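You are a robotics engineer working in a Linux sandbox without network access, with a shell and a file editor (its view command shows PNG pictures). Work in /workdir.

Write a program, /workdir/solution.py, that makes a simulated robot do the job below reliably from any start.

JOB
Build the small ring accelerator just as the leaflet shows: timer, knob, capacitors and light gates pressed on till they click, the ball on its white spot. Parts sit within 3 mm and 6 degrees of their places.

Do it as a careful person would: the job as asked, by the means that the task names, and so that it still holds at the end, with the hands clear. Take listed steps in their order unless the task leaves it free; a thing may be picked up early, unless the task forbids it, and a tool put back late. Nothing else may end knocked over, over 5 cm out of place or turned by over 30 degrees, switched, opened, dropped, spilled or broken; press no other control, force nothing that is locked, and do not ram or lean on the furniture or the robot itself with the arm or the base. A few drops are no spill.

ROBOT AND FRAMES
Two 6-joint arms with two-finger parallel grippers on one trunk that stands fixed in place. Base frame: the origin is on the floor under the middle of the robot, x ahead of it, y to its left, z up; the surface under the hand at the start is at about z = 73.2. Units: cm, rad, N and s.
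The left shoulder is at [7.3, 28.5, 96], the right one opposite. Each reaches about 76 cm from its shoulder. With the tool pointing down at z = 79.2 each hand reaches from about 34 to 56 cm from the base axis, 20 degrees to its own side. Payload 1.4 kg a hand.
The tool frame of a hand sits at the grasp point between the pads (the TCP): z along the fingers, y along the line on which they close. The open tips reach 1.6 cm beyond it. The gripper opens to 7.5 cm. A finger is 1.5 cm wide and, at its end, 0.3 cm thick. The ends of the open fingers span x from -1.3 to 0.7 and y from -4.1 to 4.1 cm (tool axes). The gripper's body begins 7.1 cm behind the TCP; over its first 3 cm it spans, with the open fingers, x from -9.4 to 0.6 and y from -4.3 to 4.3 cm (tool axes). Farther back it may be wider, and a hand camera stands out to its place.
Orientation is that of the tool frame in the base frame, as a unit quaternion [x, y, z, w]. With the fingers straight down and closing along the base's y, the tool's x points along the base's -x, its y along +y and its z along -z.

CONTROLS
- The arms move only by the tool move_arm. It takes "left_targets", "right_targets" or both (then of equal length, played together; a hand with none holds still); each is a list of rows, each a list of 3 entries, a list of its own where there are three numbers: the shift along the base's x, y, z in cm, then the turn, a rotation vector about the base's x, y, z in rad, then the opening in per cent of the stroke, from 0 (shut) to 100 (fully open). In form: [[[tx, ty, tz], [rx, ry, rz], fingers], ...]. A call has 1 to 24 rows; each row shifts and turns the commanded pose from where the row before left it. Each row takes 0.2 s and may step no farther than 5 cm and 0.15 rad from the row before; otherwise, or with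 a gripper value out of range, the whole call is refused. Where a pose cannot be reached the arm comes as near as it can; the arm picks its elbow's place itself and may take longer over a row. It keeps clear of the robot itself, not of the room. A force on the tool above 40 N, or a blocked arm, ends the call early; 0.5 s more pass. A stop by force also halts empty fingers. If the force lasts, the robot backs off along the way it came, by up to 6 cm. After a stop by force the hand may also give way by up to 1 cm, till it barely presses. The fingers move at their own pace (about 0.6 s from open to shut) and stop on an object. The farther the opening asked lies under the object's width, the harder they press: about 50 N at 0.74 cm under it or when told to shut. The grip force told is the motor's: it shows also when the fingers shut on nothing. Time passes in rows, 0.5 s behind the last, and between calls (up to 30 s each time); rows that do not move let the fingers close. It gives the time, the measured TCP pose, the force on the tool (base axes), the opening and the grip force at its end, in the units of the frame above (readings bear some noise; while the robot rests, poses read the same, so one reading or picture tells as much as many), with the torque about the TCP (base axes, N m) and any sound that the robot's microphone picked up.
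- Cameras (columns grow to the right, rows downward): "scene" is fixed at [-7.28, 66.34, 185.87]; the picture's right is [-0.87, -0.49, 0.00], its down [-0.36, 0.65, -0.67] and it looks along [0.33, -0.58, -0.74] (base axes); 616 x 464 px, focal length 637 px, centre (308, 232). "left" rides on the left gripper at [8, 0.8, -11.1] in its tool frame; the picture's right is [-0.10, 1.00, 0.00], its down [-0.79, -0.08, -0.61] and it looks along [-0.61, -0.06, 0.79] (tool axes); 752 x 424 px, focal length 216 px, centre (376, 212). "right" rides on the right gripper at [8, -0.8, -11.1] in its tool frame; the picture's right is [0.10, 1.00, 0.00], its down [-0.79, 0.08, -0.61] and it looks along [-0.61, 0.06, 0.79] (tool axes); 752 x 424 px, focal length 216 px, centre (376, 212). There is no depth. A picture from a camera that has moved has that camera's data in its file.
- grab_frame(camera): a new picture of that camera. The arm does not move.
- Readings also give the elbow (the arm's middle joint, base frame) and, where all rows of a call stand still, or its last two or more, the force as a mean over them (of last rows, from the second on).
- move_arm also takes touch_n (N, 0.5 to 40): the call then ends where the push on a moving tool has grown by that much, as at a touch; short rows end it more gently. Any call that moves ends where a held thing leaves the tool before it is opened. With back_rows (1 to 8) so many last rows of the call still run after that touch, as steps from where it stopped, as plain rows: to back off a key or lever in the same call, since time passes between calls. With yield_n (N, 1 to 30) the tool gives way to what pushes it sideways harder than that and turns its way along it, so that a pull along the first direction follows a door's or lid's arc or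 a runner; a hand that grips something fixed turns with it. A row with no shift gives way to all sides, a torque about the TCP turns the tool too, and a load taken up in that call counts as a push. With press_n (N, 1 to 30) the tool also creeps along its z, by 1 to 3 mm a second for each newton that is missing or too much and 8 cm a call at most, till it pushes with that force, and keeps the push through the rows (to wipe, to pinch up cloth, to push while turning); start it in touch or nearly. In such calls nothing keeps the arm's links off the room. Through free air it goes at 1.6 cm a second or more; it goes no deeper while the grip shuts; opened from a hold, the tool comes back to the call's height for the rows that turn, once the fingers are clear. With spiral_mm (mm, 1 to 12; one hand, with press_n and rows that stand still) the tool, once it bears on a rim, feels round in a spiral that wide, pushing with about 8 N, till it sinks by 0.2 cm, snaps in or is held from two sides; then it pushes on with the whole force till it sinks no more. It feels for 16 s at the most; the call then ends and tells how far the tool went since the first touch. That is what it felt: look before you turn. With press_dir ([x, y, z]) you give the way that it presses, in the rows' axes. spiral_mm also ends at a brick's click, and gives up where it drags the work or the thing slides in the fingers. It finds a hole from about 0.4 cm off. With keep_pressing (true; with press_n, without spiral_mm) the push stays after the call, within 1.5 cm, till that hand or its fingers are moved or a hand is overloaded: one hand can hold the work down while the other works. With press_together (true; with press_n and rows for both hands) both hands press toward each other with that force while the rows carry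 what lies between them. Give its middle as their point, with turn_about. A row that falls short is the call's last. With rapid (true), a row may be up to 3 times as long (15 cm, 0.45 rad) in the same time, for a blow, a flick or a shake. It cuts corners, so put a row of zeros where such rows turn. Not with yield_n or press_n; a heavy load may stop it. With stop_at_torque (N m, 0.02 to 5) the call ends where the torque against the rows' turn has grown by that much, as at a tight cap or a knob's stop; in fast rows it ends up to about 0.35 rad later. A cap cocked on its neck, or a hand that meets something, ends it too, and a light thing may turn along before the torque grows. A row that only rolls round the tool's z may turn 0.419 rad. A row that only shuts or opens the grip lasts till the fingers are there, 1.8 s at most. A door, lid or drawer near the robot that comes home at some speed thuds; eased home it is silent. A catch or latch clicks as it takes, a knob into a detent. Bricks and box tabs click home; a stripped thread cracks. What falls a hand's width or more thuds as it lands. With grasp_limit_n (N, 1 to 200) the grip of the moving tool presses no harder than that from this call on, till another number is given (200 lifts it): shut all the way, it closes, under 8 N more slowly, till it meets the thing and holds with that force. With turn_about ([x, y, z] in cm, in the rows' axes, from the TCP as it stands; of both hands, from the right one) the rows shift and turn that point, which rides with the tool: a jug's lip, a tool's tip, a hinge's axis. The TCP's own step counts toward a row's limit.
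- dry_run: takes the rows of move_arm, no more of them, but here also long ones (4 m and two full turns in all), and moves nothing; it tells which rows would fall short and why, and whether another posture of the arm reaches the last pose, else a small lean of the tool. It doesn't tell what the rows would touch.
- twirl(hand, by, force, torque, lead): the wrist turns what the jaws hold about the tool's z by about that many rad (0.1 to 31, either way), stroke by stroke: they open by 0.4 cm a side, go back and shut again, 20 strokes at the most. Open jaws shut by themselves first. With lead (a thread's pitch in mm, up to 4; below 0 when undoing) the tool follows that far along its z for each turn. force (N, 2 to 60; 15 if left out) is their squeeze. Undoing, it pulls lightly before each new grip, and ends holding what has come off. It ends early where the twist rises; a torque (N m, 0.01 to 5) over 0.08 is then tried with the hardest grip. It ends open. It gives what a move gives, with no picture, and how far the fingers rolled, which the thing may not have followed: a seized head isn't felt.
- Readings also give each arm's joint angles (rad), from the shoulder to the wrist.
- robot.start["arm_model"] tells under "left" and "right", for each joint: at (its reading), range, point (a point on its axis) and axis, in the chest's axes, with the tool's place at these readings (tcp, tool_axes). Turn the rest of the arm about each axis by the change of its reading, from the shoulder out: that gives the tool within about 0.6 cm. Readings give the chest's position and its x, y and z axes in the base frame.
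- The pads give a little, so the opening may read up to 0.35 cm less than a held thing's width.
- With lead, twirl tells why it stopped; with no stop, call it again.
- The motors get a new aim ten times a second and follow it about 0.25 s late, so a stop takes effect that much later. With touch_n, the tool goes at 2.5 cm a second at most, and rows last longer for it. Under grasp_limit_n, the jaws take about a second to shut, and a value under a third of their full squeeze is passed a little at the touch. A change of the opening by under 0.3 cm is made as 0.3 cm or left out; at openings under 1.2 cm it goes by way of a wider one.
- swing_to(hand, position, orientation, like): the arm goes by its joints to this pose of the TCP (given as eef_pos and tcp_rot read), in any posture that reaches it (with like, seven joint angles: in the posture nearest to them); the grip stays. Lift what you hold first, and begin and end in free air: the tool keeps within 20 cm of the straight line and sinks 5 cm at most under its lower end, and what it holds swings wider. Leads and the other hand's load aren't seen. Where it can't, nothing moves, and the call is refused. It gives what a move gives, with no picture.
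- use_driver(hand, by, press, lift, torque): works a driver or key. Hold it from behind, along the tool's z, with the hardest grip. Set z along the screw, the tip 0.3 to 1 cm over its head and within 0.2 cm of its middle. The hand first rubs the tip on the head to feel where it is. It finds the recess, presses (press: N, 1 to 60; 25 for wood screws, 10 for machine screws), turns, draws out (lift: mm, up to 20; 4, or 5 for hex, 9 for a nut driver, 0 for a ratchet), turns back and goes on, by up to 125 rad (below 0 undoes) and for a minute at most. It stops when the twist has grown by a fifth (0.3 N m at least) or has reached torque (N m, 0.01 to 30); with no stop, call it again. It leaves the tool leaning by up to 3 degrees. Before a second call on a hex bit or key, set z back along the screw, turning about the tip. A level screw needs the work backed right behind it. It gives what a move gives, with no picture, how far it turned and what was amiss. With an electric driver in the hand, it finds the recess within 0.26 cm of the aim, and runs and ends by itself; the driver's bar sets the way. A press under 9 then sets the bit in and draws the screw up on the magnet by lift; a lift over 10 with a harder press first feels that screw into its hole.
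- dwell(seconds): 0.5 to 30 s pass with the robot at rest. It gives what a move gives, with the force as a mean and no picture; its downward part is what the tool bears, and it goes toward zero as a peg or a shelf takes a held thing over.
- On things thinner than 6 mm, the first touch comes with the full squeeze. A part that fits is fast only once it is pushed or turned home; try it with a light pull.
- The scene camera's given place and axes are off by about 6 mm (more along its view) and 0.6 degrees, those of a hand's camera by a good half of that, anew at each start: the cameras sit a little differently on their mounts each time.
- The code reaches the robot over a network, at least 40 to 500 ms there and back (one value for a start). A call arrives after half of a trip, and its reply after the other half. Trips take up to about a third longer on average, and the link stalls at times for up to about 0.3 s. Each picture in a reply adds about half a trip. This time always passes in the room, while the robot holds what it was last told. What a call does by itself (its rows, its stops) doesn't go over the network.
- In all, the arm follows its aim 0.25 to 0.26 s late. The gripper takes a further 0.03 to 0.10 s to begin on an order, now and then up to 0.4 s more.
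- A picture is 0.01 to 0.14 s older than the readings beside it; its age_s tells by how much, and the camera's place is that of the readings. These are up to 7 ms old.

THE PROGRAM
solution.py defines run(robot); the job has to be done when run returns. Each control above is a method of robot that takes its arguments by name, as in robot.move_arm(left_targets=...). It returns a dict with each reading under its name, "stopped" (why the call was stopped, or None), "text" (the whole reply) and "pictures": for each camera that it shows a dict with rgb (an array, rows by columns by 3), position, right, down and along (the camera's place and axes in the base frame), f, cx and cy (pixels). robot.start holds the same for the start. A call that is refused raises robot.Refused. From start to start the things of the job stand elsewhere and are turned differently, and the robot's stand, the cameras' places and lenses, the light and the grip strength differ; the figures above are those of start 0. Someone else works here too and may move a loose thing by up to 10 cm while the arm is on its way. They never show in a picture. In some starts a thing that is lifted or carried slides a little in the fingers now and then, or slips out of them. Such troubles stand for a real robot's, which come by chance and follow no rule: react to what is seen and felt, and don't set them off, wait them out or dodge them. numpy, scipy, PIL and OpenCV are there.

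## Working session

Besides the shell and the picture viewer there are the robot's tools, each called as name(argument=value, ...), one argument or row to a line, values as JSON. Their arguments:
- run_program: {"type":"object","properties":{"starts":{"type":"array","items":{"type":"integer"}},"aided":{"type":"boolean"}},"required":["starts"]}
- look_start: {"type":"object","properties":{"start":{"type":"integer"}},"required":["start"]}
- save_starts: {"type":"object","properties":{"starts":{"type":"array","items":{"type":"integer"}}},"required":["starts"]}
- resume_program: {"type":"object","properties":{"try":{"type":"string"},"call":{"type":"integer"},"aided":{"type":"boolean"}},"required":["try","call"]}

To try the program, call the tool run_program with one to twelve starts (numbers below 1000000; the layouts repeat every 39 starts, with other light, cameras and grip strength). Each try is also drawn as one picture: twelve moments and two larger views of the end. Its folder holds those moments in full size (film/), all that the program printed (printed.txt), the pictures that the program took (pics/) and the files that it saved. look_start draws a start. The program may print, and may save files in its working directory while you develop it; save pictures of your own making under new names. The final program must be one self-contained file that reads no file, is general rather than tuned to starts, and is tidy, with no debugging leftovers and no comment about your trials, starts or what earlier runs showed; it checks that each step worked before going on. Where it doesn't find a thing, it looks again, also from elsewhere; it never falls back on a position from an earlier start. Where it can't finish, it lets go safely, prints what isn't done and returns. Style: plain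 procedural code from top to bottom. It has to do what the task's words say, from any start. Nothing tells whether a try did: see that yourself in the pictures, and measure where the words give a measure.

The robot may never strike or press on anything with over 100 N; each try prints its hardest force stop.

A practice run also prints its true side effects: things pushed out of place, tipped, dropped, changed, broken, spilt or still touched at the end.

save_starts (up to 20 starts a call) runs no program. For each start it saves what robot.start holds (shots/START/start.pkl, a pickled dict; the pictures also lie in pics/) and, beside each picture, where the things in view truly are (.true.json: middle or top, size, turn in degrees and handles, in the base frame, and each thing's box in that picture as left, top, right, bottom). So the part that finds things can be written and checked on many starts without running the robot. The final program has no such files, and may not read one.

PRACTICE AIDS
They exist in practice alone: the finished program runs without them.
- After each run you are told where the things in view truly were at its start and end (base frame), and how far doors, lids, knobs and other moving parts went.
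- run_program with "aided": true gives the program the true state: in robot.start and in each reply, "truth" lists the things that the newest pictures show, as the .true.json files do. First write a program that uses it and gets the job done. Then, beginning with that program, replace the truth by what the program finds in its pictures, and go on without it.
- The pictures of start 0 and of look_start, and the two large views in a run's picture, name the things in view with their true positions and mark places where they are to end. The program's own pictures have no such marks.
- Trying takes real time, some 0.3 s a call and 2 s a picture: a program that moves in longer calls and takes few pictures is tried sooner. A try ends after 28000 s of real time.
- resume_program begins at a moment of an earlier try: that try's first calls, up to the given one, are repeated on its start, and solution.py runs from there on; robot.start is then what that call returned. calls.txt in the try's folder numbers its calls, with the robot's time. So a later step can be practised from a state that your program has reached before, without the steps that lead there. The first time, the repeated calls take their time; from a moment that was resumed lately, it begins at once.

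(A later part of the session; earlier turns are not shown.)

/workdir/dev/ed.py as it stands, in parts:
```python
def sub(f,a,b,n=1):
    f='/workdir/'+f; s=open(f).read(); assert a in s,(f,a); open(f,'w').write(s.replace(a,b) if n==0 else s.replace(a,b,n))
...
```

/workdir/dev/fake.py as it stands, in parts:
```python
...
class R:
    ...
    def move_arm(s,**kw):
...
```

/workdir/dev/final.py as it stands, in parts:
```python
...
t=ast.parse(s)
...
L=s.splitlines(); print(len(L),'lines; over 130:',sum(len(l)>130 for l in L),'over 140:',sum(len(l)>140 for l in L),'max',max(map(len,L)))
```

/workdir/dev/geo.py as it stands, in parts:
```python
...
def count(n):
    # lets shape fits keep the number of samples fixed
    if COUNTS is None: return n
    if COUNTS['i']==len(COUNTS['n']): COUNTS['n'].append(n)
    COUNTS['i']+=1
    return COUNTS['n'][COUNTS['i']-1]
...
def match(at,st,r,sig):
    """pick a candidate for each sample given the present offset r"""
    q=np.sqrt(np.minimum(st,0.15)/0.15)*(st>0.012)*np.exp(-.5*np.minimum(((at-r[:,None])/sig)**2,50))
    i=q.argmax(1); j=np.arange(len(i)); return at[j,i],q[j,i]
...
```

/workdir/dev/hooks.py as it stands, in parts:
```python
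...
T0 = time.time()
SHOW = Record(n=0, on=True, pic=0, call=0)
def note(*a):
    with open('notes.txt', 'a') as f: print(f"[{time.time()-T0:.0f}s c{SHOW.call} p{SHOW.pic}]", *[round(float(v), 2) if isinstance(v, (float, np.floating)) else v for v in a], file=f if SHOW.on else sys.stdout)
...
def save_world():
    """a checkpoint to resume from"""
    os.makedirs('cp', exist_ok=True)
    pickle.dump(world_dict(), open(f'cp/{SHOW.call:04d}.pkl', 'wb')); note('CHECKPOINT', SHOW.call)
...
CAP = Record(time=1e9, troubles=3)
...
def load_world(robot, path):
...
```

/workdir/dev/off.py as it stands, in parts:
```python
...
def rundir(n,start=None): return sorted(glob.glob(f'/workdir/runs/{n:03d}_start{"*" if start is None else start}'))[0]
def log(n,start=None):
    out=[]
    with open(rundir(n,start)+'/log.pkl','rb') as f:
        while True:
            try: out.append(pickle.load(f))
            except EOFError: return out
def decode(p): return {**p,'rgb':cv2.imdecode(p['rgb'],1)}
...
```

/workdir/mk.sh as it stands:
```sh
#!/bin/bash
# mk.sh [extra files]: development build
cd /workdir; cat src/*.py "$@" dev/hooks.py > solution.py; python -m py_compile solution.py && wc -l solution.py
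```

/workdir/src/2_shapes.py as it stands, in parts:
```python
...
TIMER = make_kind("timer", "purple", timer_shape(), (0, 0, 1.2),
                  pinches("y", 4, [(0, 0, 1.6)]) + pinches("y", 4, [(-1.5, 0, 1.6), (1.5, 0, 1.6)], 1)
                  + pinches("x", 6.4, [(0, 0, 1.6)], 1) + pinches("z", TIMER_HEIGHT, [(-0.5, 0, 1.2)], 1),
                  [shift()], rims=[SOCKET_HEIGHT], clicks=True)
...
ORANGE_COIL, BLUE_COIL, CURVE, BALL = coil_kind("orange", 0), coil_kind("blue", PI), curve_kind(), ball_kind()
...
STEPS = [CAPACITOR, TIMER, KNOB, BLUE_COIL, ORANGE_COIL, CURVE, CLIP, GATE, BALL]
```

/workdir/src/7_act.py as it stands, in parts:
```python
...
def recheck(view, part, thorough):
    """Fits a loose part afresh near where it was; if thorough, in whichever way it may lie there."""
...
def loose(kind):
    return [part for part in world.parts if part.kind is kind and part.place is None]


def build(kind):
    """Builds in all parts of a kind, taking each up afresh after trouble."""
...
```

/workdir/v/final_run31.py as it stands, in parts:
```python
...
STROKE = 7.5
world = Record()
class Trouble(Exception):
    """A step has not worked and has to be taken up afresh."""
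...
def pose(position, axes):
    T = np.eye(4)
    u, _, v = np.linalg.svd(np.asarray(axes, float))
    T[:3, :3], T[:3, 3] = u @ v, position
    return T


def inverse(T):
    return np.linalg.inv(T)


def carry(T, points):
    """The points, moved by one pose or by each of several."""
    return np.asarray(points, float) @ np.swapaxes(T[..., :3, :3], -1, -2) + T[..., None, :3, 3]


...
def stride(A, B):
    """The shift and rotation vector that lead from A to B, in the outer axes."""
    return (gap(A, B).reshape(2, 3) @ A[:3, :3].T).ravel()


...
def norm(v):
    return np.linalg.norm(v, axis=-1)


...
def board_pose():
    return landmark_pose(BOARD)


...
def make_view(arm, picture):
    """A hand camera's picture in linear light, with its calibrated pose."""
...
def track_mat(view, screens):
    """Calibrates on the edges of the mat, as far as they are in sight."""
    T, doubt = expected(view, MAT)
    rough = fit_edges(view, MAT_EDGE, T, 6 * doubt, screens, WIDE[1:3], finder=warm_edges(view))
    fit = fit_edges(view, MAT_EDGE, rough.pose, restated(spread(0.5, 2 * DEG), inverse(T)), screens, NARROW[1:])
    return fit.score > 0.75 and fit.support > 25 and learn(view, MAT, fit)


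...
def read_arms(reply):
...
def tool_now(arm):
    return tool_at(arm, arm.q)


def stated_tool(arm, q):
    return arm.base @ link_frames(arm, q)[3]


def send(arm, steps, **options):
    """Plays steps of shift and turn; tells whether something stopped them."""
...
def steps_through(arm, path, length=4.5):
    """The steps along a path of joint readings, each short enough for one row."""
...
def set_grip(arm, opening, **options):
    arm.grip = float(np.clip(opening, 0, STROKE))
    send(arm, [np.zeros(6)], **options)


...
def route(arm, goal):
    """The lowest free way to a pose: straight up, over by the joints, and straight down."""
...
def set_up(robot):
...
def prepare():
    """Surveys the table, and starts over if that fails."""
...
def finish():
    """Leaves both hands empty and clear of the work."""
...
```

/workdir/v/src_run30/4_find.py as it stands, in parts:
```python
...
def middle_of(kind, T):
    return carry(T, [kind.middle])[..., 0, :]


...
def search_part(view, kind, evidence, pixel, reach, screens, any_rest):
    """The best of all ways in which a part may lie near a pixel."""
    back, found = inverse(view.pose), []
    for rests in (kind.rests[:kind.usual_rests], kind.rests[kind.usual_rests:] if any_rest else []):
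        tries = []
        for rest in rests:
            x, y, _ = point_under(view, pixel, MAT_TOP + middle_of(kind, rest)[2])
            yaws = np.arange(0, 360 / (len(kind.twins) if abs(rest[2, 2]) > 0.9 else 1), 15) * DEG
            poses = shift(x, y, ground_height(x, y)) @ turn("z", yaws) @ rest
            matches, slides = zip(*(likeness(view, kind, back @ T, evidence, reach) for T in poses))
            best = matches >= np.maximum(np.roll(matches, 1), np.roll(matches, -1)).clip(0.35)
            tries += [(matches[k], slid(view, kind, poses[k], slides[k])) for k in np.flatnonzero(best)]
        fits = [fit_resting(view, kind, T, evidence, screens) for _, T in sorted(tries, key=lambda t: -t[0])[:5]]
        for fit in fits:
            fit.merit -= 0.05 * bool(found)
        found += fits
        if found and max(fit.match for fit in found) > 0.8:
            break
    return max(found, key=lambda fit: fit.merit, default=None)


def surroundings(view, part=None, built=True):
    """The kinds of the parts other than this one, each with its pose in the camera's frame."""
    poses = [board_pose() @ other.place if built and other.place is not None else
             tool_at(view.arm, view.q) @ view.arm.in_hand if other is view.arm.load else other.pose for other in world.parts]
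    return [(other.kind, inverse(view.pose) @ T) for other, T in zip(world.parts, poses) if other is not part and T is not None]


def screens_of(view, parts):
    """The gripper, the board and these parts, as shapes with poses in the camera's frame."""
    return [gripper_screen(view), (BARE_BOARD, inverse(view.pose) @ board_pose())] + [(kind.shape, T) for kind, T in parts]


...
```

View /workdir/v/a.png

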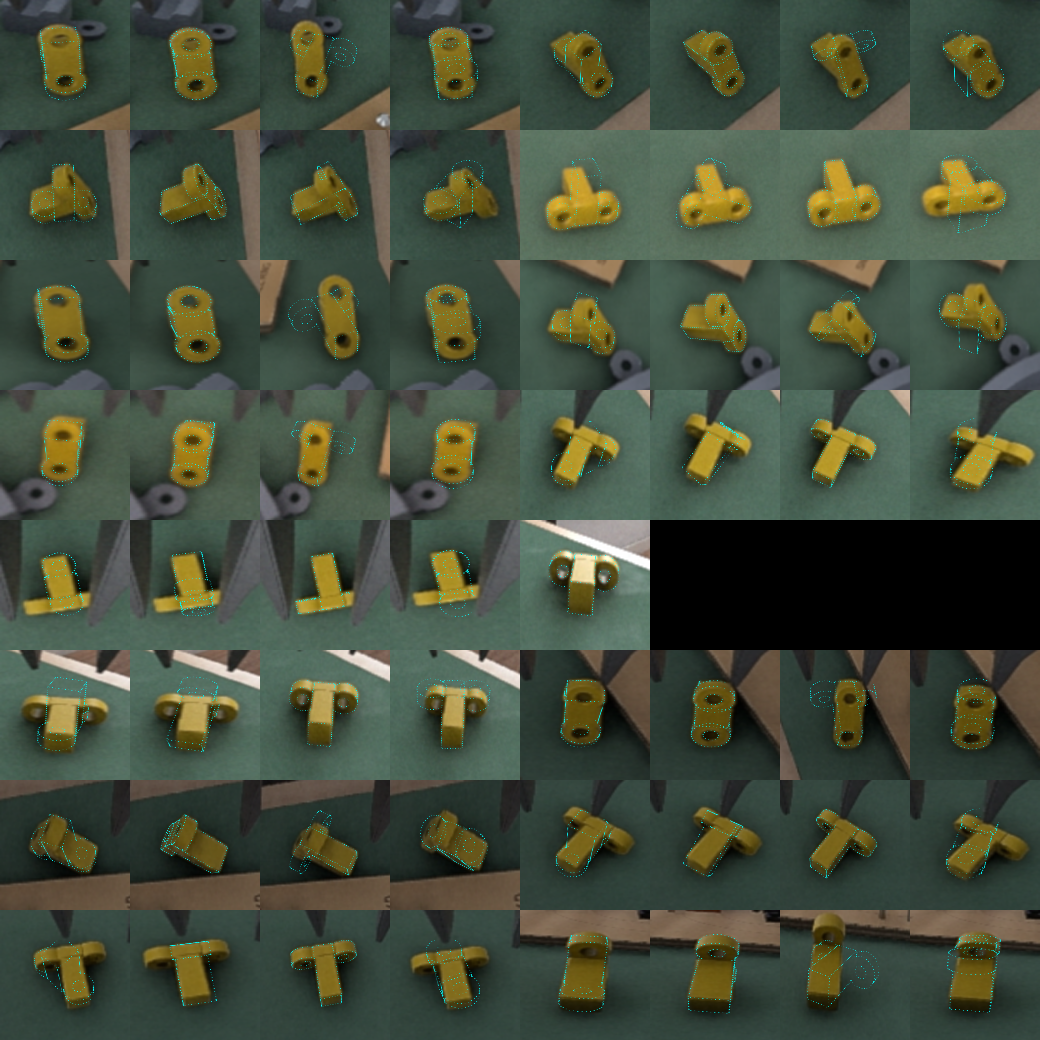

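```bash
cd /workdir/dev; cat > e1.py <<'E'
from ed import *
sub('src/4_find.py','''        if found and max(fit.match for fit in found) > 0.8:
''','''        if found and max(fit.match for fit in found) > 0.8 and kind.name not in world.upset:
''')
E
python e1.py; cd ..; ./mk.sh dev/t_o.py; cd dev; ls -d ../runs/02[0-9]_* | tr '\n' ' ' | sed 's/..\/runs\///g'; cat > g4.py <<'E'
from off import *
import re
from multiprocessing import Pool
def one(a):
    run,s=a; L=log(run,s); res=[]
    moves={}
    for l in open(rundir(run,s)+'/notes.txt',errors='ignore'):
        m=re.match(r'\[\d+s c\d+ p(\d+)\] MOVE (.*?) (left|right) \[(.*?)\]',l)
        if m: moves[int(m[1])+1]=(m[2],np.array(m[4].split(),float))
    n=0
    for i,e in enumerate(L):
        if e['call']!='grab_frame': continue
        n+=1
        if n not in moves or moves[n][0]=='ball': continue
        S.load_world(None,e['world']); read_arms([x for x in L[:i] if x['call']!='grab_frame'][-1]); arm=world.arms[e['args']['camera']=='right']
        v=make_view(arm,decode(e['pictures'][arm.name]))
        ps=[p for p in world.parts if p.kind.name==moves[n][0] and p.pose is not None]
        if not ps: continue
        p=min(ps,key=lambda p:norm(middle_of(p.kind,p.pose)-moves[n][1]))
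        track_mat(v,screens_of(v,surroundings(v)))
        world.upset=set(); f0=recheck(v,p,True)
        world.upset={p.kind.name}; f1=recheck(v,p,True)
        up=lambda f:(f.pose@p.kind.twins)[:,2,:3]
        same=(up(f1)@f0.pose[2,:3]).max()>0.9
        res.append((p.kind.name,same))
        if not same: print(run,s,n,p.kind.name,f0.pose[2,:3],round(f0.merit,2),f1.pose[2,:3],round(f1.merit,2),flush=True)
    return res
if __name__=='__main__':
    jobs=[(int(d.split('/')[-1][:3]),int(d.split('start')[-1])) for d in sorted(glob.glob('/workdir/runs/%s_*'%sys.argv[1]))][:int(sys.argv[2])]
    with Pool(2) as P: R=sum(P.map(one,jobs,1),[])
    for k in sorted({r[0] for r in R}): print(k,sum(r[1] for r in R if r[0]==k),sum(r[0]==k for r in R))
E
time OMP_NUM_THREADS=1 timeout 570 python g4.py 020 6
```

```text
2811 solution.py
020_start130 020_start131 020_start133 020_start171 020_start175 020_start78 020_start79 020_start80 020_start83 020_start84 020_start85 020_start88 021_start79 022_start118 022_start161 022_start20 022_start21 022_start210 022_start22 022_start23 022_start24 022_start25 022_start26 022_start27 022_start28 023_start29 023_start30 023_start31 023_start32 023_start33 023_start34 023_start35 023_start36 023_start37 023_start38 025_start108 025_start111 025_start30 025_start33 025_start98 025_start99 026_start10 026_start108 026_start111 026_start2 026_start30 026_start33 026_start98 026_start99 027_start14 027_start2 027_start21 027_start30 027_start33 027_start36 027_start94 027_start98 028_start2 028_start24 028_start29 028_start30 028_start33 028_start35 028_start36 028_start98 029_start2 029_start20 029_start31 029_start35 029_start36 029_start98 [0s c54 p24] learn right mat 0.99 43 chi 0.2 [ 41.21 -29.87  -0.  ]
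[1s c75 p27] learn right mat 0.99 57 chi 2.9 [ 41.2  -29.88  -0.  ]
[2s c104 p32] learn right mat 1.0 54 chi 1.2 [ 41.21 -29.88  -0.  ]
[2s c126 p35] learn right mat 1.0 51 chi 7.4 [ 41.21 -29.88  -0.  ]
[3s c146 p38] learn right mat 0.99 58 chi 3.6 [ 41.21 -29.88  -0.  ]
[3s c171 p42] learn right mat 1.0 55 chi 5.1 [ 41.21 -29.88  -0.  ]
[4s c198 p46] learn right mat 0.99 53 chi 6.4 [ 41.21 -29.88  -0.  ]
[4s c233 p50] learn right mat 1.0 54 chi 5.2 [ 41.21 -29.89  -0.  ]
[5s c268 p55] learn right mat 0.98 65 chi 3.6 [ 41.2  -29.89  -0.  ]
[6s c296 p60] learn right mat 1.0 55 chi 3.2 [ 41.2  -29.88  -0.  ]
[7s c331 p65] learn right mat 0.99 61 chi 10.9 [ 41.21 -29.89  -0.  ]
[9s c367 p70] learn right mat 0.99 37 chi 1.0 [ 41.21 -29.88  -0.  ]
[10s c397 p75] learn left mat 0.99 45 chi 12.0 [ 41.22 -29.88  -0.  ]
[11s c426 p78] learn right mat 0.99 57 chi 1.8 [ 41.22 -29.88  -0.  ]
[12s c430 p79] learn right mat 1.0 56 chi 0.9 [ 41.22 -29.88  -0.  ]
[13s c461 p84] learn left mat 1.0 56 chi 0.6 [ 41.22 -29.88  -0.  ]
[14s c483 p87] learn right mat 0.99 57 chi 4.0 [ 41.22 -29.88  -0.  ]
[14s c513 p92] learn left mat 0.99 68 chi 1.5 [ 41.21 -29.89  -0.  ]
[15s c537 p95] learn right mat 1.0 58 chi 1.2 [ 41.21 -29.89  -0.  ]
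[15s c565 p100] learn left mat 1.0 123 chi 2.7 [ 41.21 -29.88  -0.  ]
[15s c599 p105] learn right mat 0.99 47 chi 2.1 [ 41.21 -29.86  -0.  ]
[16s c632 p110] learn left mat 0.99 58 chi 1.7 [ 41.21 -29.86  -0.  ]
[16s c655 p113] learn right mat 0.99 60 chi 5.2 [ 41.21 -29.86  -0.  ]
[17s c683 p118] learn left mat 0.93 69 chi 5.0 [ 41.21 -29.85  -0.  ]
[17s c705 p121] learn right mat 0.99 57 chi 0.6 [ 41.21 -29.85  -0.  ]
[17s c736 p126] learn right mat 0.99 44 chi 1.9 [ 41.21 -29.85  -0.  ]
[18s c760 p129] learn left mat 0.99 73 chi 0.9 [ 41.21 -29.85  -0.  ]
[19s c785 p132] learn right mat 1.0 58 chi 1.1 [ 41.21 -29.85  -0.  ]
[19s c809 p136] learn right mat 0.99 53 chi 8.8 [ 41.2  -29.85  -0.  ]
[20s c834 p139] learn left mat 1.0 76 chi 2.0 [ 41.2  -29.85  -0.  ]
[20s c857 p142] learn right mat 1.0 58 chi 0.5 [ 41.2  -29.85  -0.  ]
[21s c65 p28] learn right mat 0.97 75 chi 0.1 [ 47.03 -19.33   0.  ]
[22s c90 p31] learn right mat 0.96 96 chi 9.0 [ 47.03 -19.33   0.  ]
[22s c111 p34] learn right mat 0.85 103 chi 8.5 [ 47.02 -19.33   0.  ]
[23s c146 p38] learn right mat 0.99 41 chi 0.5 [ 47.03 -19.33   0.  ]
[24s c166 p41] learn right mat 0.98 56 chi 0.5 [ 47.03 -19.32   0.  ]
[24s c196 p45] learn right mat 0.99 69 chi 0.9 [ 47.03 -19.32   0.  ]
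[25s c218 p48] learn right mat 0.96 71 chi 0.5 [ 47.03 -19.32   0.  ]
[26s c250 p52] learn right mat 0.99 54 chi 4.1 [ 47.04 -19.33   0.  ]
[26s c288 p56] learn right mat 0.99 70 chi 4.1 [ 47.03 -19.32   0.  ]
[27s c322 p61] learn right mat 0.99 66 chi 5.7 [ 47.02 -19.32   0.  ]
[28s c357 p66] learn right mat 0.98 121 chi 10.0 [ 47.01 -19.33   0.  ]
[29s c392 p71] learn left mat 0.99 42 chi 1.3 [ 47.02 -19.33   0.  ]
[30s c414 p74] learn right mat 1.0 40 chi 5.5 [ 47.02 -19.32   0.  ]
[31s c448 p79] learn left mat 0.98 48 chi 6.8 [ 47.02 -19.33   0.  ]
[33s c478 p82] learn right mat 0.99 128 chi 4.5 [ 47.02 -19.34   0.  ]
[34s c519 p87] learn left mat 0.99 41 chi 3.3 [ 47.01 -19.32   0.  ]
[36s c540 p90] learn right mat 1.0 46 chi 5.6 [ 47.01 -19.32   0.  ]
[37s c581 p95] learn right mat 0.99 93 chi 4.1 [ 47.   -19.33   0.  ]
[37s c608 p100] learn left mat 0.99 72 chi 1.5 [ 47.   -19.33   0.  ]
[38s c635 p103] learn right mat 1.0 51 chi 1.6 [ 47.   -19.33   0.  ]
[38s c663 p108] learn left mat 1.0 85 chi 1.5 [ 47.   -19.33   0.  ]
[39s c691 p113] learn left mat 0.99 143 chi 4.8 [ 46.98 -19.35   0.  ]
[39s c742 p120] learn left mat 0.99 102 chi 3.0 [ 46.98 -19.37   0.  ]
[39s c764 p123] learn right mat 0.99 74 chi 1.9 [ 46.98 -19.37   0.  ]
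[40s c798 p128] learn left mat 0.88 68 chi 4.5 [ 46.98 -19.36   0.  ]
[40s c819 p131] learn right mat 0.99 72 chi 1.6 [ 46.98 -19.36   0.  ]
[41s c874 p139] learn right mat 1.0 63 chi 1.2 [ 46.98 -19.37   0.  ]
[42s c1112 p163] learn right mat 0.98 34 chi 1.4 [ 46.98 -19.37   0.  ]
[43s c1135 p166] learn right mat 0.99 71 chi 1.9 [ 46.97 -19.37   0.  ]
[43s c1158 p169] learn right mat 0.99 102 chi 3.8 [ 46.97 -19.37   0.  ]
[44s c54 p24] learn right mat 0.99 51 chi 1.8 [ 36.56 -34.35   0.01]
[45s c77 p27] learn right mat 0.99 56 chi 1.4 [ 36.56 -34.35   0.01]
[45s c97 p30] learn right mat 1.0 53 chi 2.5 [ 36.54 -34.36   0.01]
[47s c143 p37] learn right mat 1.0 52 chi 0.7 [ 36.53 -34.37   0.01]
[47s c171 p41] learn right mat 1.0 54 chi 3.4 [ 36.54 -34.37   0.01]
[48s c197 p45] learn right mat 0.99 47 chi 1.1 [ 36.54 -34.37   0.01]
[48s c229 p49] learn right mat 0.94 42 chi 4.0 [ 36.54 -34.36   0.01]
[49s c260 p53] learn right mat 0.99 53 chi 1.7 [ 36.53 -34.37   0.01]
[50s c289 p58] learn right mat 0.99 55 chi 10.1 [ 36.51 -34.38   0.01]
[50s c320 p63] learn right mat 1.0 66 chi 2.9 [ 36.51 -34.37   0.01]
[52s c353 p68] learn right mat 1.0 37 chi 2.7 [ 36.52 -34.36   0.01]
[53s c381 p73] learn right mat 1.0 66 chi 2.9 [ 36.52 -34.36   0.01]
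[54s c413 p78] learn left mat 1.0 39 chi 1.5 [ 36.51 -34.37   0.01]
[55s c436 p81] learn right mat 1.0 111 chi 0.7 [ 36.51 -34.36   0.01]
[57s c466 p86] learn left mat 1.0 101 chi 3.4 [ 36.52 -34.35   0.01]
[57s c489 p89] learn right mat 0.98 77 chi 3.2 [ 36.52 -34.35   0.01]
[57s c515 p94] learn right mat 0.95 43 chi 0.1 [ 36.52 -34.35   0.01]
[58s c543 p99] learn left mat 1.0 102 chi 13.1 [ 36.52 -34.31   0.01]
[58s c564 p102] learn right mat 0.99 58 chi 1.9 [ 36.52 -34.31   0.01]
[59s c593 p107] learn right mat 0.99 118 chi 5.1 [ 36.51 -34.31   0.01]
[59s c626 p112] learn right mat 0.99 42 chi 0.2 [ 36.51 -34.31   0.01]
[59s c658 p117] learn left mat 1.0 53 chi 7.8 [ 36.51 -34.3    0.01]
[60s c680 p120] learn right mat 0.99 120 chi 2.7 [ 36.51 -34.3    0.01]
[60s c706 p125] learn right mat 0.99 78 chi 1.5 [ 36.51 -34.3    0.01]
[60s c727 p128] learn right mat 0.99 52 chi 0.7 [ 36.52 -34.3    0.01]
[61s c756 p132] learn right mat 1.0 65 chi 3.6 [ 36.51 -34.3    0.01]
[61s c779 p135] learn left mat 0.99 87 chi 7.7 [ 36.52 -34.29   0.01]
[62s c783 p136] learn left mat 0.99 78 chi 4.7 [ 36.52 -34.3    0.01]
[62s c787 p137] learn left mat 0.99 76 chi 2.6 [ 36.52 -34.3    0.01]
[63s c809 p140] learn right mat 0.99 53 chi 1.2 [ 36.52 -34.29   0.01]
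[0s c53 p24] learn right mat 0.99 79 chi 2.1 [ 35.55 -19.43   0.  ]
[1s c57 p25] learn right mat 1.0 41 chi 1.8 [ 35.55 -19.44   0.  ]
[1s c78 p28] learn right mat 0.96 65 chi 5.8 [ 35.55 -19.44   0.  ]
[2s c99 p31] learn right mat 1.0 41 chi 1.6 [ 35.55 -19.44   0.  ]
[2s c132 p35] learn right mat 0.99 102 chi 1.9 [ 35.55 -19.44   0.01]
[3s c156 p38] learn right mat 1.0 70 chi 5.5 [ 35.55 -19.44   0.01]
[3s c177 p41] learn right mat 1.0 46 chi 2.4 [ 35.55 -19.44   0.01]
[4s c203 p45] learn right mat 0.99 86 chi 2.0 [ 35.55 -19.44   0.01]
[4s c234 p49] learn right mat 0.99 55 chi 1.6 [ 35.54 -19.44   0.  ]
[5s c268 p53] learn right mat 1.0 53 chi 5.0 [ 35.54 -19.43   0.  ]
[6s c281 p56] learn right mat 0.99 49 chi 2.0 [ 35.54 -19.43   0.  ]
[6s c315 p61] learn right mat 1.0 62 chi 1.3 [ 35.54 -19.42   0.  ]
[7s c327 p64] learn right mat 0.99 69 chi 1.5 [ 35.54 -19.42   0.  ]
[8s c358 p69] learn left mat 1.0 58 chi 2.5 [ 35.54 -19.43   0.  ]
[9s c394 p74] learn right mat 1.0 55 chi 5.5 [ 35.54 -19.44   0.  ]
[11s c429 p79] learn left mat 1.0 69 chi 1.1 [ 35.54 -19.44   0.  ]
[12s c467 p84] learn right mat 0.98 46 chi 2.8 [ 35.53 -19.46   0.  ]
[13s c500 p89] learn left mat 0.94 32 chi 8.9 [ 35.54 -19.46   0.  ]
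[13s c531 p94] learn left mat 0.99 60 chi 5.0 [ 35.54 -19.45   0.  ]
[14s c562 p99] learn left mat 1.0 48 chi 0.8 [ 35.54 -19.46   0.  ]
[14s c583 p102] learn right mat 0.99 60 chi 0.7 [ 35.54 -19.46   0.  ]
[14s c611 p107] learn left mat 0.99 44 chi 5.4 [ 35.54 -19.45   0.  ]
[15s c633 p110] learn right mat 0.99 62 chi 8.7 [ 35.54 -19.45   0.  ]
[15s c661 p115] learn left mat 1.0 86 chi 11.3 [ 35.54 -19.44   0.  ]
[16s c683 p118] learn right mat 0.91 129 chi 3.8 [ 35.54 -19.44   0.  ]
[16s c712 p123] learn left mat 0.98 74 chi 3.3 [ 35.54 -19.44   0.  ]
[16s c733 p126] learn right mat 0.88 88 chi 5.9 [ 35.54 -19.44   0.  ]
[17s c760 p131] learn right mat 0.99 75 chi 3.2 [ 35.54 -19.44   0.  ]
[17s c783 p134] learn left mat 0.99 76 chi 8.4 [ 35.53 -19.44   0.  ]
[18s c806 p137] learn right mat 0.99 62 chi 2.1 [ 35.54 -19.44   0.  ]
[18s c863 p143] learn right mat 0.99 48 chi 4.4 [ 35.53 -19.43   0.  ]
[19s c887 p146] learn right mat 0.98 123 chi 3.3 [ 35.53 -19.43   0.  ]
[20s c52 p24] learn right mat 0.98 51 chi 2.0 [44.99 10.23 -0.  ]
[21s c88 p29] learn right mat 0.99 61 chi 5.0 [44.99 10.23 -0.  ]
[21s c113 p32] learn left mat 0.99 103 chi 3.4 [44.98 10.24 -0.  ]
[22s c150 p36] learn right mat 0.99 54 chi 4.2 [44.98 10.25 -0.  ]
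[22s c171 p39] learn right mat 0.99 57 chi 4.4 [44.98 10.24 -0.  ]
[23s c194 p42] learn left mat 0.99 106 chi 15.8 [44.98 10.24 -0.  ]
[23s c228 p46] learn right mat 1.0 42 chi 0.5 [44.99 10.24 -0.  ]
[24s c306 p54] learn right mat 0.99 72 chi 4.1 [45.   10.23 -0.  ]
[25s c336 p59] learn right mat 1.0 47 chi 0.7 [44.99 10.25 -0.  ]
[26s c358 p62] learn right mat 0.95 54 chi 2.1 [44.99 10.25 -0.  ]
[27s c390 p67] learn left mat 0.99 26 chi 1.2 [44.99 10.24 -0.  ]
[28s c419 p72] learn left mat 1.0 62 chi 2.3 [44.99 10.24 -0.  ]
[30s c479 p79] learn left mat 1.0 49 chi 3.9 [45.01 10.24 -0.  ]
[31s c513 p84] learn left mat 0.99 63 chi 14.7 [45.02 10.24 -0.  ]
[32s c537 p87] learn right mat 0.99 77 chi 7.0 [45.02 10.23 -0.  ]
[33s c566 p92] learn left mat 0.98 84 chi 1.8 [45.02 10.24 -0.  ]
[34s c599 p97] learn left mat 1.0 73 chi 4.4 [45.03 10.23 -0.  ]
[34s c628 p102] learn left mat 0.99 116 chi 10.6 [45.02 10.23 -0.  ]
[34s c661 p107] learn left mat 1.0 87 chi 25.2 [45.02 10.24 -0.  ]
[35s c692 p112] learn left mat 0.99 48 chi 2.4 [45.01 10.24 -0.  ]
[36s c753 p120] learn left mat 1.0 62 chi 5.4 [45.01 10.25 -0.  ]
[36s c794 p125] learn right mat 1.0 53 chi 2.2 [45.01 10.26 -0.  ]
[37s c815 p128] learn right mat 1.0 75 chi 5.4 [45.01 10.25 -0.  ]
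[37s c836 p131] learn right mat 0.99 64 chi 0.6 [45.01 10.26 -0.  ]
[38s c873 p135] learn right mat 1.0 49 chi 1.8 [45.02 10.25 -0.  ]
[39s c896 p138] learn right mat 1.0 75 chi 2.7 [45.02 10.25 -0.  ]
[39s c918 p141] learn left mat 0.99 95 chi 5.3 [45.02 10.25 -0.  ]
[40s c53 p24] learn right mat 0.94 57 chi 4.7 [ 35.67 -29.27   0.01]
[40s c77 p27] learn right mat 0.99 95 chi 7.1 [ 35.66 -29.28   0.01]
[41s c98 p30] learn right mat 0.98 58 chi 2.3 [ 35.64 -29.28   0.  ]
[41s c123 p34] learn right mat 0.92 36 chi 2.5 [ 35.65 -29.3    0.  ]
[42s c129 p36] learn right mat 0.99 51 chi 1.8 [ 35.64 -29.3    0.  ]
[42s c150 p39] learn right mat 0.99 93 chi 4.8 [ 35.64 -29.29   0.  ]
[43s c170 p42] learn right mat 0.99 64 chi 3.2 [ 35.64 -29.3    0.  ]
[43s c198 p46] learn right mat 0.98 45 chi 1.2 [ 35.64 -29.3    0.  ]
[44s c202 p47] learn right mat 0.96 43 chi 4.8 [ 35.64 -29.3    0.  ]
[45s c222 p50] learn right mat 0.99 64 chi 2.7 [ 35.64 -29.29   0.  ]
[45s c248 p54] learn right mat 0.99 34 chi 0.4 [ 35.65 -29.29   0.01]
[46s c269 p57] learn right mat 0.98 96 chi 4.8 [ 35.65 -29.3    0.  ]
[46s c309 p61] learn right mat 1.0 68 chi 3.9 [ 35.65 -29.3    0.  ]
[47s c339 p66] learn right mat 1.0 64 chi 8.2 [ 35.64 -29.31   0.  ]
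[48s c365 p71] learn right mat 0.99 59 chi 0.9 [ 35.64 -29.31   0.  ]
[49s c394 p76] learn right mat 0.96 35 chi 1.5 [ 35.65 -29.31   0.  ]
[50s c424 p81] learn left mat 0.98 61 chi 12.9 [ 35.66 -29.31   0.  ]
[51s c459 p86] learn left mat 0.99 32 chi 3.2 [ 35.65 -29.3    0.  ]
[53s c481 p89] learn right mat 0.99 115 chi 6.3 [ 35.64 -29.3    0.  ]
[54s c510 p94] learn right mat 0.99 68 chi 1.3 [ 35.65 -29.3    0.  ]
[54s c542 p99] learn right mat 0.99 125 chi 2.7 [ 35.64 -29.3    0.  ]
[54s c571 p104] learn right mat 0.99 66 chi 1.4 [ 35.65 -29.29   0.  ]
[55s c597 p109] learn right mat 0.99 57 chi 1.8 [ 35.65 -29.29   0.  ]
[55s c628 p114] learn left mat 0.99 84 chi 3.1 [ 35.65 -29.28   0.  ]
[56s c651 p117] learn right mat 0.99 60 chi 0.6 [ 35.64 -29.28   0.  ]
[56s c678 p122] learn right mat 0.99 127 chi 3.6 [ 35.64 -29.29   0.  ]
[56s c708 p127] learn right mat 1.0 72 chi 0.3 [ 35.64 -29.29   0.  ]
[57s c729 p130] learn left mat 0.99 77 chi 7.3 [ 35.65 -29.29   0.  ]
[58s c749 p133] learn right mat 0.99 61 chi 0.7 [ 35.65 -29.29   0.  ]
[58s c842 p143] learn right mat 1.0 31 chi 1.5 [ 35.65 -29.29   0.  ]
[59s c868 p146] learn left mat 0.99 83 chi 2.0 [ 35.65 -29.29   0.  ]
[59s c892 p149] learn right mat 0.99 62 chi 1.0 [ 35.65 -29.29   0.  ]
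blue coil 7 7
capacitor 36 36
knob 8 8
light gate 35 35
lock clip 52 52
orange coil 8 8
timer 9 9
track curve 32 32
real	1m3.772s
user	1m59.104s
sys	0m2.511s
```

```bash
cd /workdir; echo 'S.note=lambda *a:None' >> dev/off.py; cat > dev/t_d.py <<'E'


def truth_of(name):
    return [(t['centre'], round(t.get('tilt', 0))) for t in getattr(SHOW, 'truth', None) or [] if name.split()[-1] in t['name']]


_drive = drive
DROPS = Record(rng=None, count={})
CHANCE = {"capacitor": .2, "timer": .3, "knob": .5, "blue coil": .25, "orange coil": .25, "track curve": .2, "lock clip": .33, "light gate": .3, "ball": .3}
def drive(arm, goal):
    part = arm.load
    if part is None or DROPS.count.get(id(part)) or DROPS.rng.random() > CHANCE[part.kind.name] or norm(stride(tool_now(arm), goal)[:3]) < 6:
        return _drive(arm, goal)
    DROPS.count[id(part)] = 1
    steps = []
    for leg in route(arm, goal):
        steps += steps_through(arm, leg) + [np.zeros(6)]
    k = int(DROPS.rng.integers(min(3, len(steps) - 3), len(steps) - 2))
    first = max(k - 18, 0)
    if first: send(arm, steps[:first])
    rows = [[s[:3].tolist(), s[3:].tolist(), 0 if i + first < k else min(100, 100 * (arm.width + 1.2) / STROKE)] for i, s in enumerate(steps[first:k + 2])]
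    read_arms(world.robot.move_arm(**{arm.name + "_targets": rows}))
    arm.aim = stated_tool(arm, arm.q)
    note("SLID dropped", part.kind.name, tool_now(arm)[:3, 3], "board", carry(inverse(board_pose()), [tool_now(arm)[:3, 3]])[0])
    set_grip(arm, 0)
    raise Trouble("dropped")


def run(robot):
    CAP.time, CAP.troubles = 1500, 10
    DROPS.rng = np.random.default_rng(START + 1000)
    set_up(robot)
    prepare()
    save_world()
    for kind in STEPS:
        needs = {"knob": [TIMER], "light gate": [BLUE_COIL, ORANGE_COIL], "ball": [ORANGE_COIL]}.get(kind.name, [])
        if time.time() - T0 < CAP.time and not any(loose(k) for k in needs): build(kind)
    finish()
    note("MISSING", [part.kind.name for part in world.parts if part.kind.places and part.place is None])
E
./mk.sh dev/t_d.py; mkdir -p v/src_run33; cp src/*.py v/src_run33/; df -h . | tail -1
```

```text
2786 solution.py
/dev/vda        252G   21G   62G  25% /
```

run_program(
  starts=[1,4,6,15,17,25],
  aided=true,
)

```text
start 1: the program ran to its end; ended at 817 s after 468 calls; force stops 0; side effects: none; picture: runs/033_start1/film.png
truly, at the start (base frame, cm): ring board middle [33.7, -19.2, 74.7], turned -94.0 degrees; track curve middle [19.5, 11.8, 74.5], turned 3.0 degrees; track curve middle [31.3, 10.2, 74.5], turned -8.0 degrees; track curve middle [39.6, 10.5, 74.5], turned 2.0 degrees; track curve middle [47.8, 8.7, 74.5], turned -6.0 degrees; orange coil stage middle [39.3, -64.3, 75.6], turned 102.0 degrees; blue coil stage middle [31.1, -52.5, 75.6], turned 15.0 degrees; lock clip middle [56.8, 19.2, 74.8], turned 106.0 degrees; lock clip middle [68.2, 4.2, 74.7], turned -174.0 degrees; lock clip middle [48.9, 33.0, 74.7], turned 112.0 degrees;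 lock clip middle [23.1, 24.6, 74.9], turned 6.0 degrees; lock clip middle [40.9, 27.9, 74.9], turned -123.0 degrees; lock clip middle [35.3, 32.9, 74.7], turned -148.0 degrees; running ball middle [53.8, -31.0, 73.9], turned -97.0 degrees; light gate middle [40.4, -45.5, 73.9], turned -72.0 degrees; light gate middle [31.2, -61.6, 73.9], turned -158.0 degrees
truly, at the end (base frame, cm): ring board middle [33.7, -19.2, 74.7], turned -94.0 degrees; track curve middle [19.5, 11.8, 74.5], turned 3.0 degrees; track curve middle [29.5, -8.9, 75.6], turned 131.0 degrees; track curve middle [38.0, -29.6, 75.6], turned -49.0 degrees; track curve middle [47.8, 8.7, 74.5], turned -6.0 degrees; orange coil stage middle [25.0, -18.6, 76.7], turned -94.0 degrees; blue coil stage middle [42.4, -19.9, 76.7], turned 86.0 degrees; lock clip middle [68.2, 4.2, 74.7], turned -174.0 degrees; lock clip middle [48.9, 33.0, 74.7], turned 112.0 degrees; lock clip middle [23.1, 24.6, 74.9], turned 6.0 degrees; lock clip middle [40.9, 27.9, 74.9], turned -123.0 degrees; lock clip middle [35.3, 32.9, 74.7], turned -148.0 degrees; running ball middle [53.8, -31.0, 73.9], turned -97.0 degrees; light gate middle [40.4, -45.5, 73.9], turned -72.0 degrees; light gate middle [31.2, -61.6, 73.9], turned -158.0 degrees; film capacitor middle [33.2, -26.8, 76.0], turned -94.0 degrees

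start 4: the program ran to its end; ended at 825 s after 602 calls; force stops 0; side effects: none; picture: runs/033_start4/film.png
truly, at the start (base frame, cm): ring board middle [41.2, -23.7, 74.7], turned -92.0 degrees; track curve middle [23.9, 3.7, 74.5], turned 179.0 degrees; track curve middle [33.7, 9.4, 74.5], turned -160.0 degrees; track curve middle [46.9, 7.6, 74.5], turned -3.0 degrees; track curve middle [58.8, 4.4, 74.5], turned -143.0 degrees; orange coil stage middle [31.6, -67.2, 75.6], turned -20.0 degrees; blue coil stage middle [27.4, -49.7, 75.6], turned -88.0 degrees; lock clip middle [25.6, 23.1, 74.9], turned -73.0 degrees; lock clip middle [40.0, 22.9, 74.9], turned -111.0 degrees; lock clip middle [34.6, 26.0, 74.8], turned 150.0 degrees; lock clip middle [51.2, 22.8, 74.9], turned -36.0 degrees; lock clip middle [51.3, 28.8, 74.7], turned 165.0 degrees; lock clip middle [58.6, 22.4, 74.9], turned 58.0 degrees; running ball middle [40.6, -70.0, 73.9], turned -163.0 degrees; light gate middle [52.2, -54.2, 73.9], turned -43.0 degrees; light gate middle [58.7, -54.8, 73.9], turned 54.0 degrees
truly, at the end (base frame, cm): ring board middle [41.2, -23.7, 74.7], turned -92.0 degrees; track curve middle [35.8, -33.6, 75.6], turned -137.0 degrees; track curve middle [42.2, -12.2, 78.6], turned -108.0 degrees; track curve middle [36.5, -13.5, 75.6], turned 133.0 degrees; track curve middle [46.6, -13.9, 75.6], turned 43.0 degrees; orange coil stage middle [32.5, -23.4, 76.7], turned -92.0 degrees; blue coil stage middle [49.9, -24.0, 76.7], turned 88.0 degrees; lock clip middle [25.6, 23.1, 74.9], turned -73.0 degrees; lock clip middle [40.0, 22.9, 74.9], turned -111.0 degrees; lock clip middle [34.6, 26.0, 74.8], turned 150.0 degrees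; lock clip middle [51.2, 22.8, 74.9], turned -36.0 degrees; lock clip middle [51.3, 28.8, 74.7], turned 165.0 degrees; lock clip middle [58.6, 22.4, 74.9], turned 58.0 degrees; running ball middle [40.6, -70.0, 73.9], turned -163.0 degrees; light gate middle [52.7, -54.2, 73.9], turned -42.0 degrees; light gate middle [58.7, -54.8, 73.9], turned 54.0 degrees

start 6: the program ran to its end; ended at 919 s after 566 calls; force stops 0; side effects: none; picture: runs/033_start6/film.png
truly, at the start (base frame, cm): ring board middle [34.8, -7.5, 74.7], turned -94.0 degrees; track curve middle [22.3, 21.0, 74.5], turned 3.0 degrees; track curve middle [31.5, 21.1, 74.5], turned 4.0 degrees; track curve middle [42.2, 24.6, 74.5], turned 0.0 degrees; track curve middle [59.5, 17.4, 74.4], turned -85.0 degrees; orange coil stage middle [34.5, -41.2, 75.6], turned -92.0 degrees; blue coil stage middle [25.3, -37.0, 75.6], turned -113.0 degrees; lock clip middle [19.8, 36.1, 74.9], turned 63.0 degrees; lock clip middle [47.0, 38.0, 74.9], turned -27.0 degrees; lock clip middle [29.9, 35.3, 74.9], turned 172.0 degrees; lock clip middle [28.5, 41.7, 74.8], turned 131.0 degrees; lock clip middle [50.0, 29.6, 74.9], turned -100.0 degrees; lock clip middle [42.0, 38.6, 74.9], turned -86.0 degrees; running ball middle [29.2, -50.2, 73.9], turned 122.0 degrees; light gate middle [51.0, -31.4, 73.9], turned -132.0 degrees; light gate middle [23.3, -47.1, 73.9], turned -107.0 degrees
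truly, at the end (base frame, cm): ring board middle [34.8, -7.4, 74.7], turned -94.0 degrees; track curve middle [22.3, 21.0, 74.5], turned 3.0 degrees; track curve middle [31.5, 21.1, 74.5], turned 4.0 degrees; track curve middle [42.2, 24.6, 74.5], turned 0.0 degrees; track curve middle [59.5, 17.4, 74.4], turned -85.0 degrees; orange coil stage middle [34.5, -41.2, 75.6], turned -92.0 degrees; blue coil stage middle [25.3, -37.0, 75.6], turned -113.0 degrees; lock clip middle [19.8, 36.1, 74.9], turned 63.0 degrees; lock clip middle [47.0, 38.0, 74.9], turned -27.0 degrees; lock clip middle [29.9, 35.3, 74.9], turned 172.0 degrees; lock clip middle [28.5, 41.7, 74.8], turned 131.0 degrees; lock clip middle [50.0, 29.6, 74.9], turned -100.0 degrees; lock clip middle [42.0, 38.6, 74.9], turned -86.0 degrees; running ball middle [29.2, -50.2, 73.9], turned 122.0 degrees; light gate middle [51.0, -31.4, 73.9], turned -132.0 degrees; light gate middle [23.3, -47.1, 73.9], turned -107.0 degrees

start 15: the program ran to its end; ended at 1043 s after 576 calls; force stops 0; side effects: sr cap1 on the floor; picture: runs/033_start15/film.png
truly, at the start (base frame, cm): ring board middle [46.7, -19.3, 74.7], turned -90.0 degrees; track curve middle [46.0, 30.0, 74.5], turned 111.0 degrees; track curve middle [34.3, 7.3, 74.5], turned -136.0 degrees; track curve middle [55.2, 14.0, 74.5], turned -63.0 degrees; track curve middle [67.3, 21.0, 74.4], turned -179.0 degrees; orange coil stage middle [37.8, -59.0, 75.6], turned 117.0 degrees; blue coil stage middle [33.6, -45.6, 75.6], turned -57.0 degrees; lock clip middle [35.8, 18.2, 74.9], turned 139.0 degrees; lock clip middle [42.5, 19.3, 74.9], turned 171.0 degrees; lock clip middle [44.4, 3.3, 74.9], turned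 -71.0 degrees; lock clip middle [29.1, 27.9, 74.9], turned -77.0 degrees; lock clip middle [58.5, 23.8, 74.9], turned -49.0 degrees; lock clip middle [55.7, 2.8, 74.9], turned 1.0 degrees; running ball middle [44.6, -45.1, 73.9], turned -84.0 degrees; light gate middle [48.4, -52.6, 73.9], turned 20.0 degrees; light gate middle [67.8, -66.2, 73.7], turned 73.0 degrees
truly, at the end (base frame, cm): ring board middle [46.7, -19.3, 74.7], turned -90.0 degrees; track curve middle [46.0, 30.0, 74.5], turned 111.0 degrees; track curve middle [34.3, 7.3, 74.5], turned -136.0 degrees; track curve middle [55.2, 14.0, 74.5], turned -63.0 degrees; track curve middle [67.3, 21.0, 74.4], turned -179.0 degrees; orange coil stage middle [37.8, -59.0, 75.6], turned 117.0 degrees; blue coil stage middle [33.6, -45.6, 75.6], turned -57.0 degrees; lock clip middle [35.8, 18.2, 74.9], turned 139.0 degrees; lock clip middle [42.5, 19.3, 74.9], turned 171.0 degrees; lock clip middle [44.4, 3.3, 74.9], turned -71.0 degrees; lock clip middle [29.1, 27.9, 74.9], turned -77.0 degrees; lock clip middle [58.5, 23.8, 74.9], turned -49.0 degrees; lock clip middle [55.7, 2.8, 74.9], turned 1.0 degrees; running ball middle [44.6, -45.1, 73.9], turned -84.0 degrees; light gate middle [48.4, -52.6, 73.9], turned 20.0 degrees; light gate middle [67.8, -66.2, 73.7], turned 73.0 degrees

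start 17: the program ran to its end; ended at 738 s after 593 calls; force stops 0; side effects: none; picture: runs/033_start17/film.png
truly, at the start (base frame, cm): ring board middle [37.7, -15.6, 74.7], turned -91.0 degrees; track curve middle [23.5, 14.0, 74.5], turned 7.0 degrees; track curve middle [32.6, 13.9, 74.5], turned 0.0 degrees; track curve middle [40.1, 15.7, 74.5], turned 5.0 degrees; track curve middle [57.4, 15.2, 74.4], turned -8.0 degrees; orange coil stage middle [20.5, -50.4, 75.6], turned 163.0 degrees; blue coil stage middle [35.2, -42.0, 75.6], turned -33.0 degrees; lock clip middle [17.5, 16.1, 74.9], turned 87.0 degrees; lock clip middle [23.6, 31.4, 74.9], turned 179.0 degrees; lock clip middle [51.5, 30.3, 74.9], turned 79.0 degrees; lock clip middle [58.5, 34.6, 74.7], turned -143.0 degrees; lock clip middle [31.6, 28.7, 74.9], turned -152.0 degrees; lock clip middle [38.3, 31.4, 74.9], turned -138.0 degrees; running ball middle [28.6, -63.4, 73.9], turned 68.0 degrees; light gate middle [35.0, -59.0, 73.9], turned 89.0 degrees; light gate middle [22.1, -62.2, 73.9], turned 37.0 degrees
truly, at the end (base frame, cm): ring board middle [37.7, -15.6, 74.7], turned -91.0 degrees; track curve middle [32.5, -25.5, 75.6], turned -136.0 degrees; track curve middle [32.9, -5.5, 75.6], turned 134.0 degrees; track curve middle [42.9, -5.7, 75.6], turned 44.0 degrees; orange coil stage middle [29.1, -15.4, 76.7], turned -92.0 degrees; blue coil stage middle [46.4, -15.8, 76.7], turned 89.0 degrees; lock clip middle [26.9, -20.4, 76.6], turned 90.0 degrees; lock clip middle [23.6, 31.4, 74.9], turned 179.0 degrees; lock clip middle [38.1, 0.0, 76.6], turned -1.0 degrees; lock clip middle [58.5, 34.6, 74.7], turned -143.0 degrees; lock clip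 middle [31.6, 28.5, 74.9], turned -152.0 degrees; lock clip middle [36.5, 31.2, 74.9], turned -140.0 degrees; running ball middle [28.6, -63.4, 73.9], turned 68.0 degrees; light gate middle [35.0, -59.0, 73.9], turned 89.0 degrees; light gate middle [22.1, -62.2, 73.9], turned 37.0 degrees; film capacitor middle [37.9, -8.0, 76.0], turned 89.0 degrees

start 25: the program ran to its end; ended at 824 s after 536 calls; force stops 0; side effects: none; picture: runs/033_start25/film.png
truly, at the start (base frame, cm): ring board middle [36.2, -34.5, 74.7], turned -90.0 degrees; track curve middle [22.1, 0.0, 74.5], turned 17.0 degrees; track curve middle [31.3, -4.5, 74.5], turned -2.0 degrees; track curve middle [38.9, -2.9, 74.5], turned -5.0 degrees; track curve middle [49.1, -6.5, 74.5], turned -160.0 degrees; orange coil stage middle [35.1, -62.2, 75.6], turned -78.0 degrees; blue coil stage middle [23.9, -60.0, 75.6], turned 12.0 degrees; lock clip middle [29.3, 13.9, 74.9], turned -93.0 degrees; lock clip middle [55.6, 17.2, 74.7], turned 179.0 degrees; lock clip middle [38.3, 12.6, 74.9], turned -9.0 degrees; lock clip middle [55.4, 6.5, 74.9], turned 53.0 degrees; lock clip middle [48.3, 13.5, 74.9], turned -30.0 degrees; lock clip middle [48.5, 7.8, 74.9], turned 121.0 degrees; light gate middle [54.9, -66.3, 73.9], turned -68.0 degrees; light gate middle [42.2, -72.4, 73.9], turned 7.0 degrees; film capacitor middle [35.7, -78.5, 74.3], turned -168.0 degrees
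truly, at the end (base frame, cm): ring board middle [36.2, -34.5, 74.7], turned -90.0 degrees; track curve middle [41.2, -24.5, 75.6], turned 45.0 degrees; track curve middle [41.2, -44.5, 75.6], turned -45.0 degrees; track curve middle [31.2, -44.5, 75.6], turned -135.0 degrees; track curve middle [31.1, -24.4, 75.6], turned 135.0 degrees; orange coil stage middle [27.5, -34.4, 76.7], turned -90.0 degrees; blue coil stage middle [44.8, -34.5, 76.7], turned 90.0 degrees; lock clip middle [29.3, 13.9, 74.9], turned -93.0 degrees; lock clip middle [55.6, 17.2, 74.7], turned 179.0 degrees; lock clip middle [38.3, 12.6, 74.9], turned -9.0 degrees; lock clip middle [55.4, 6.5, 74.9], turned 53.0 degrees; lock clip middle [48.3, 13.5, 74.9], turned -30.0 degrees; lock clip middle [46.9, -39.5, 76.6], turned 90.0 degrees; running ball middle [43.0, -61.9, 73.9], turned 105.0 degrees; light gate middle [54.9, -66.3, 73.9], turned -68.0 degrees; light gate middle [42.2, -72.4, 73.9], turned 7.0 degrees
```

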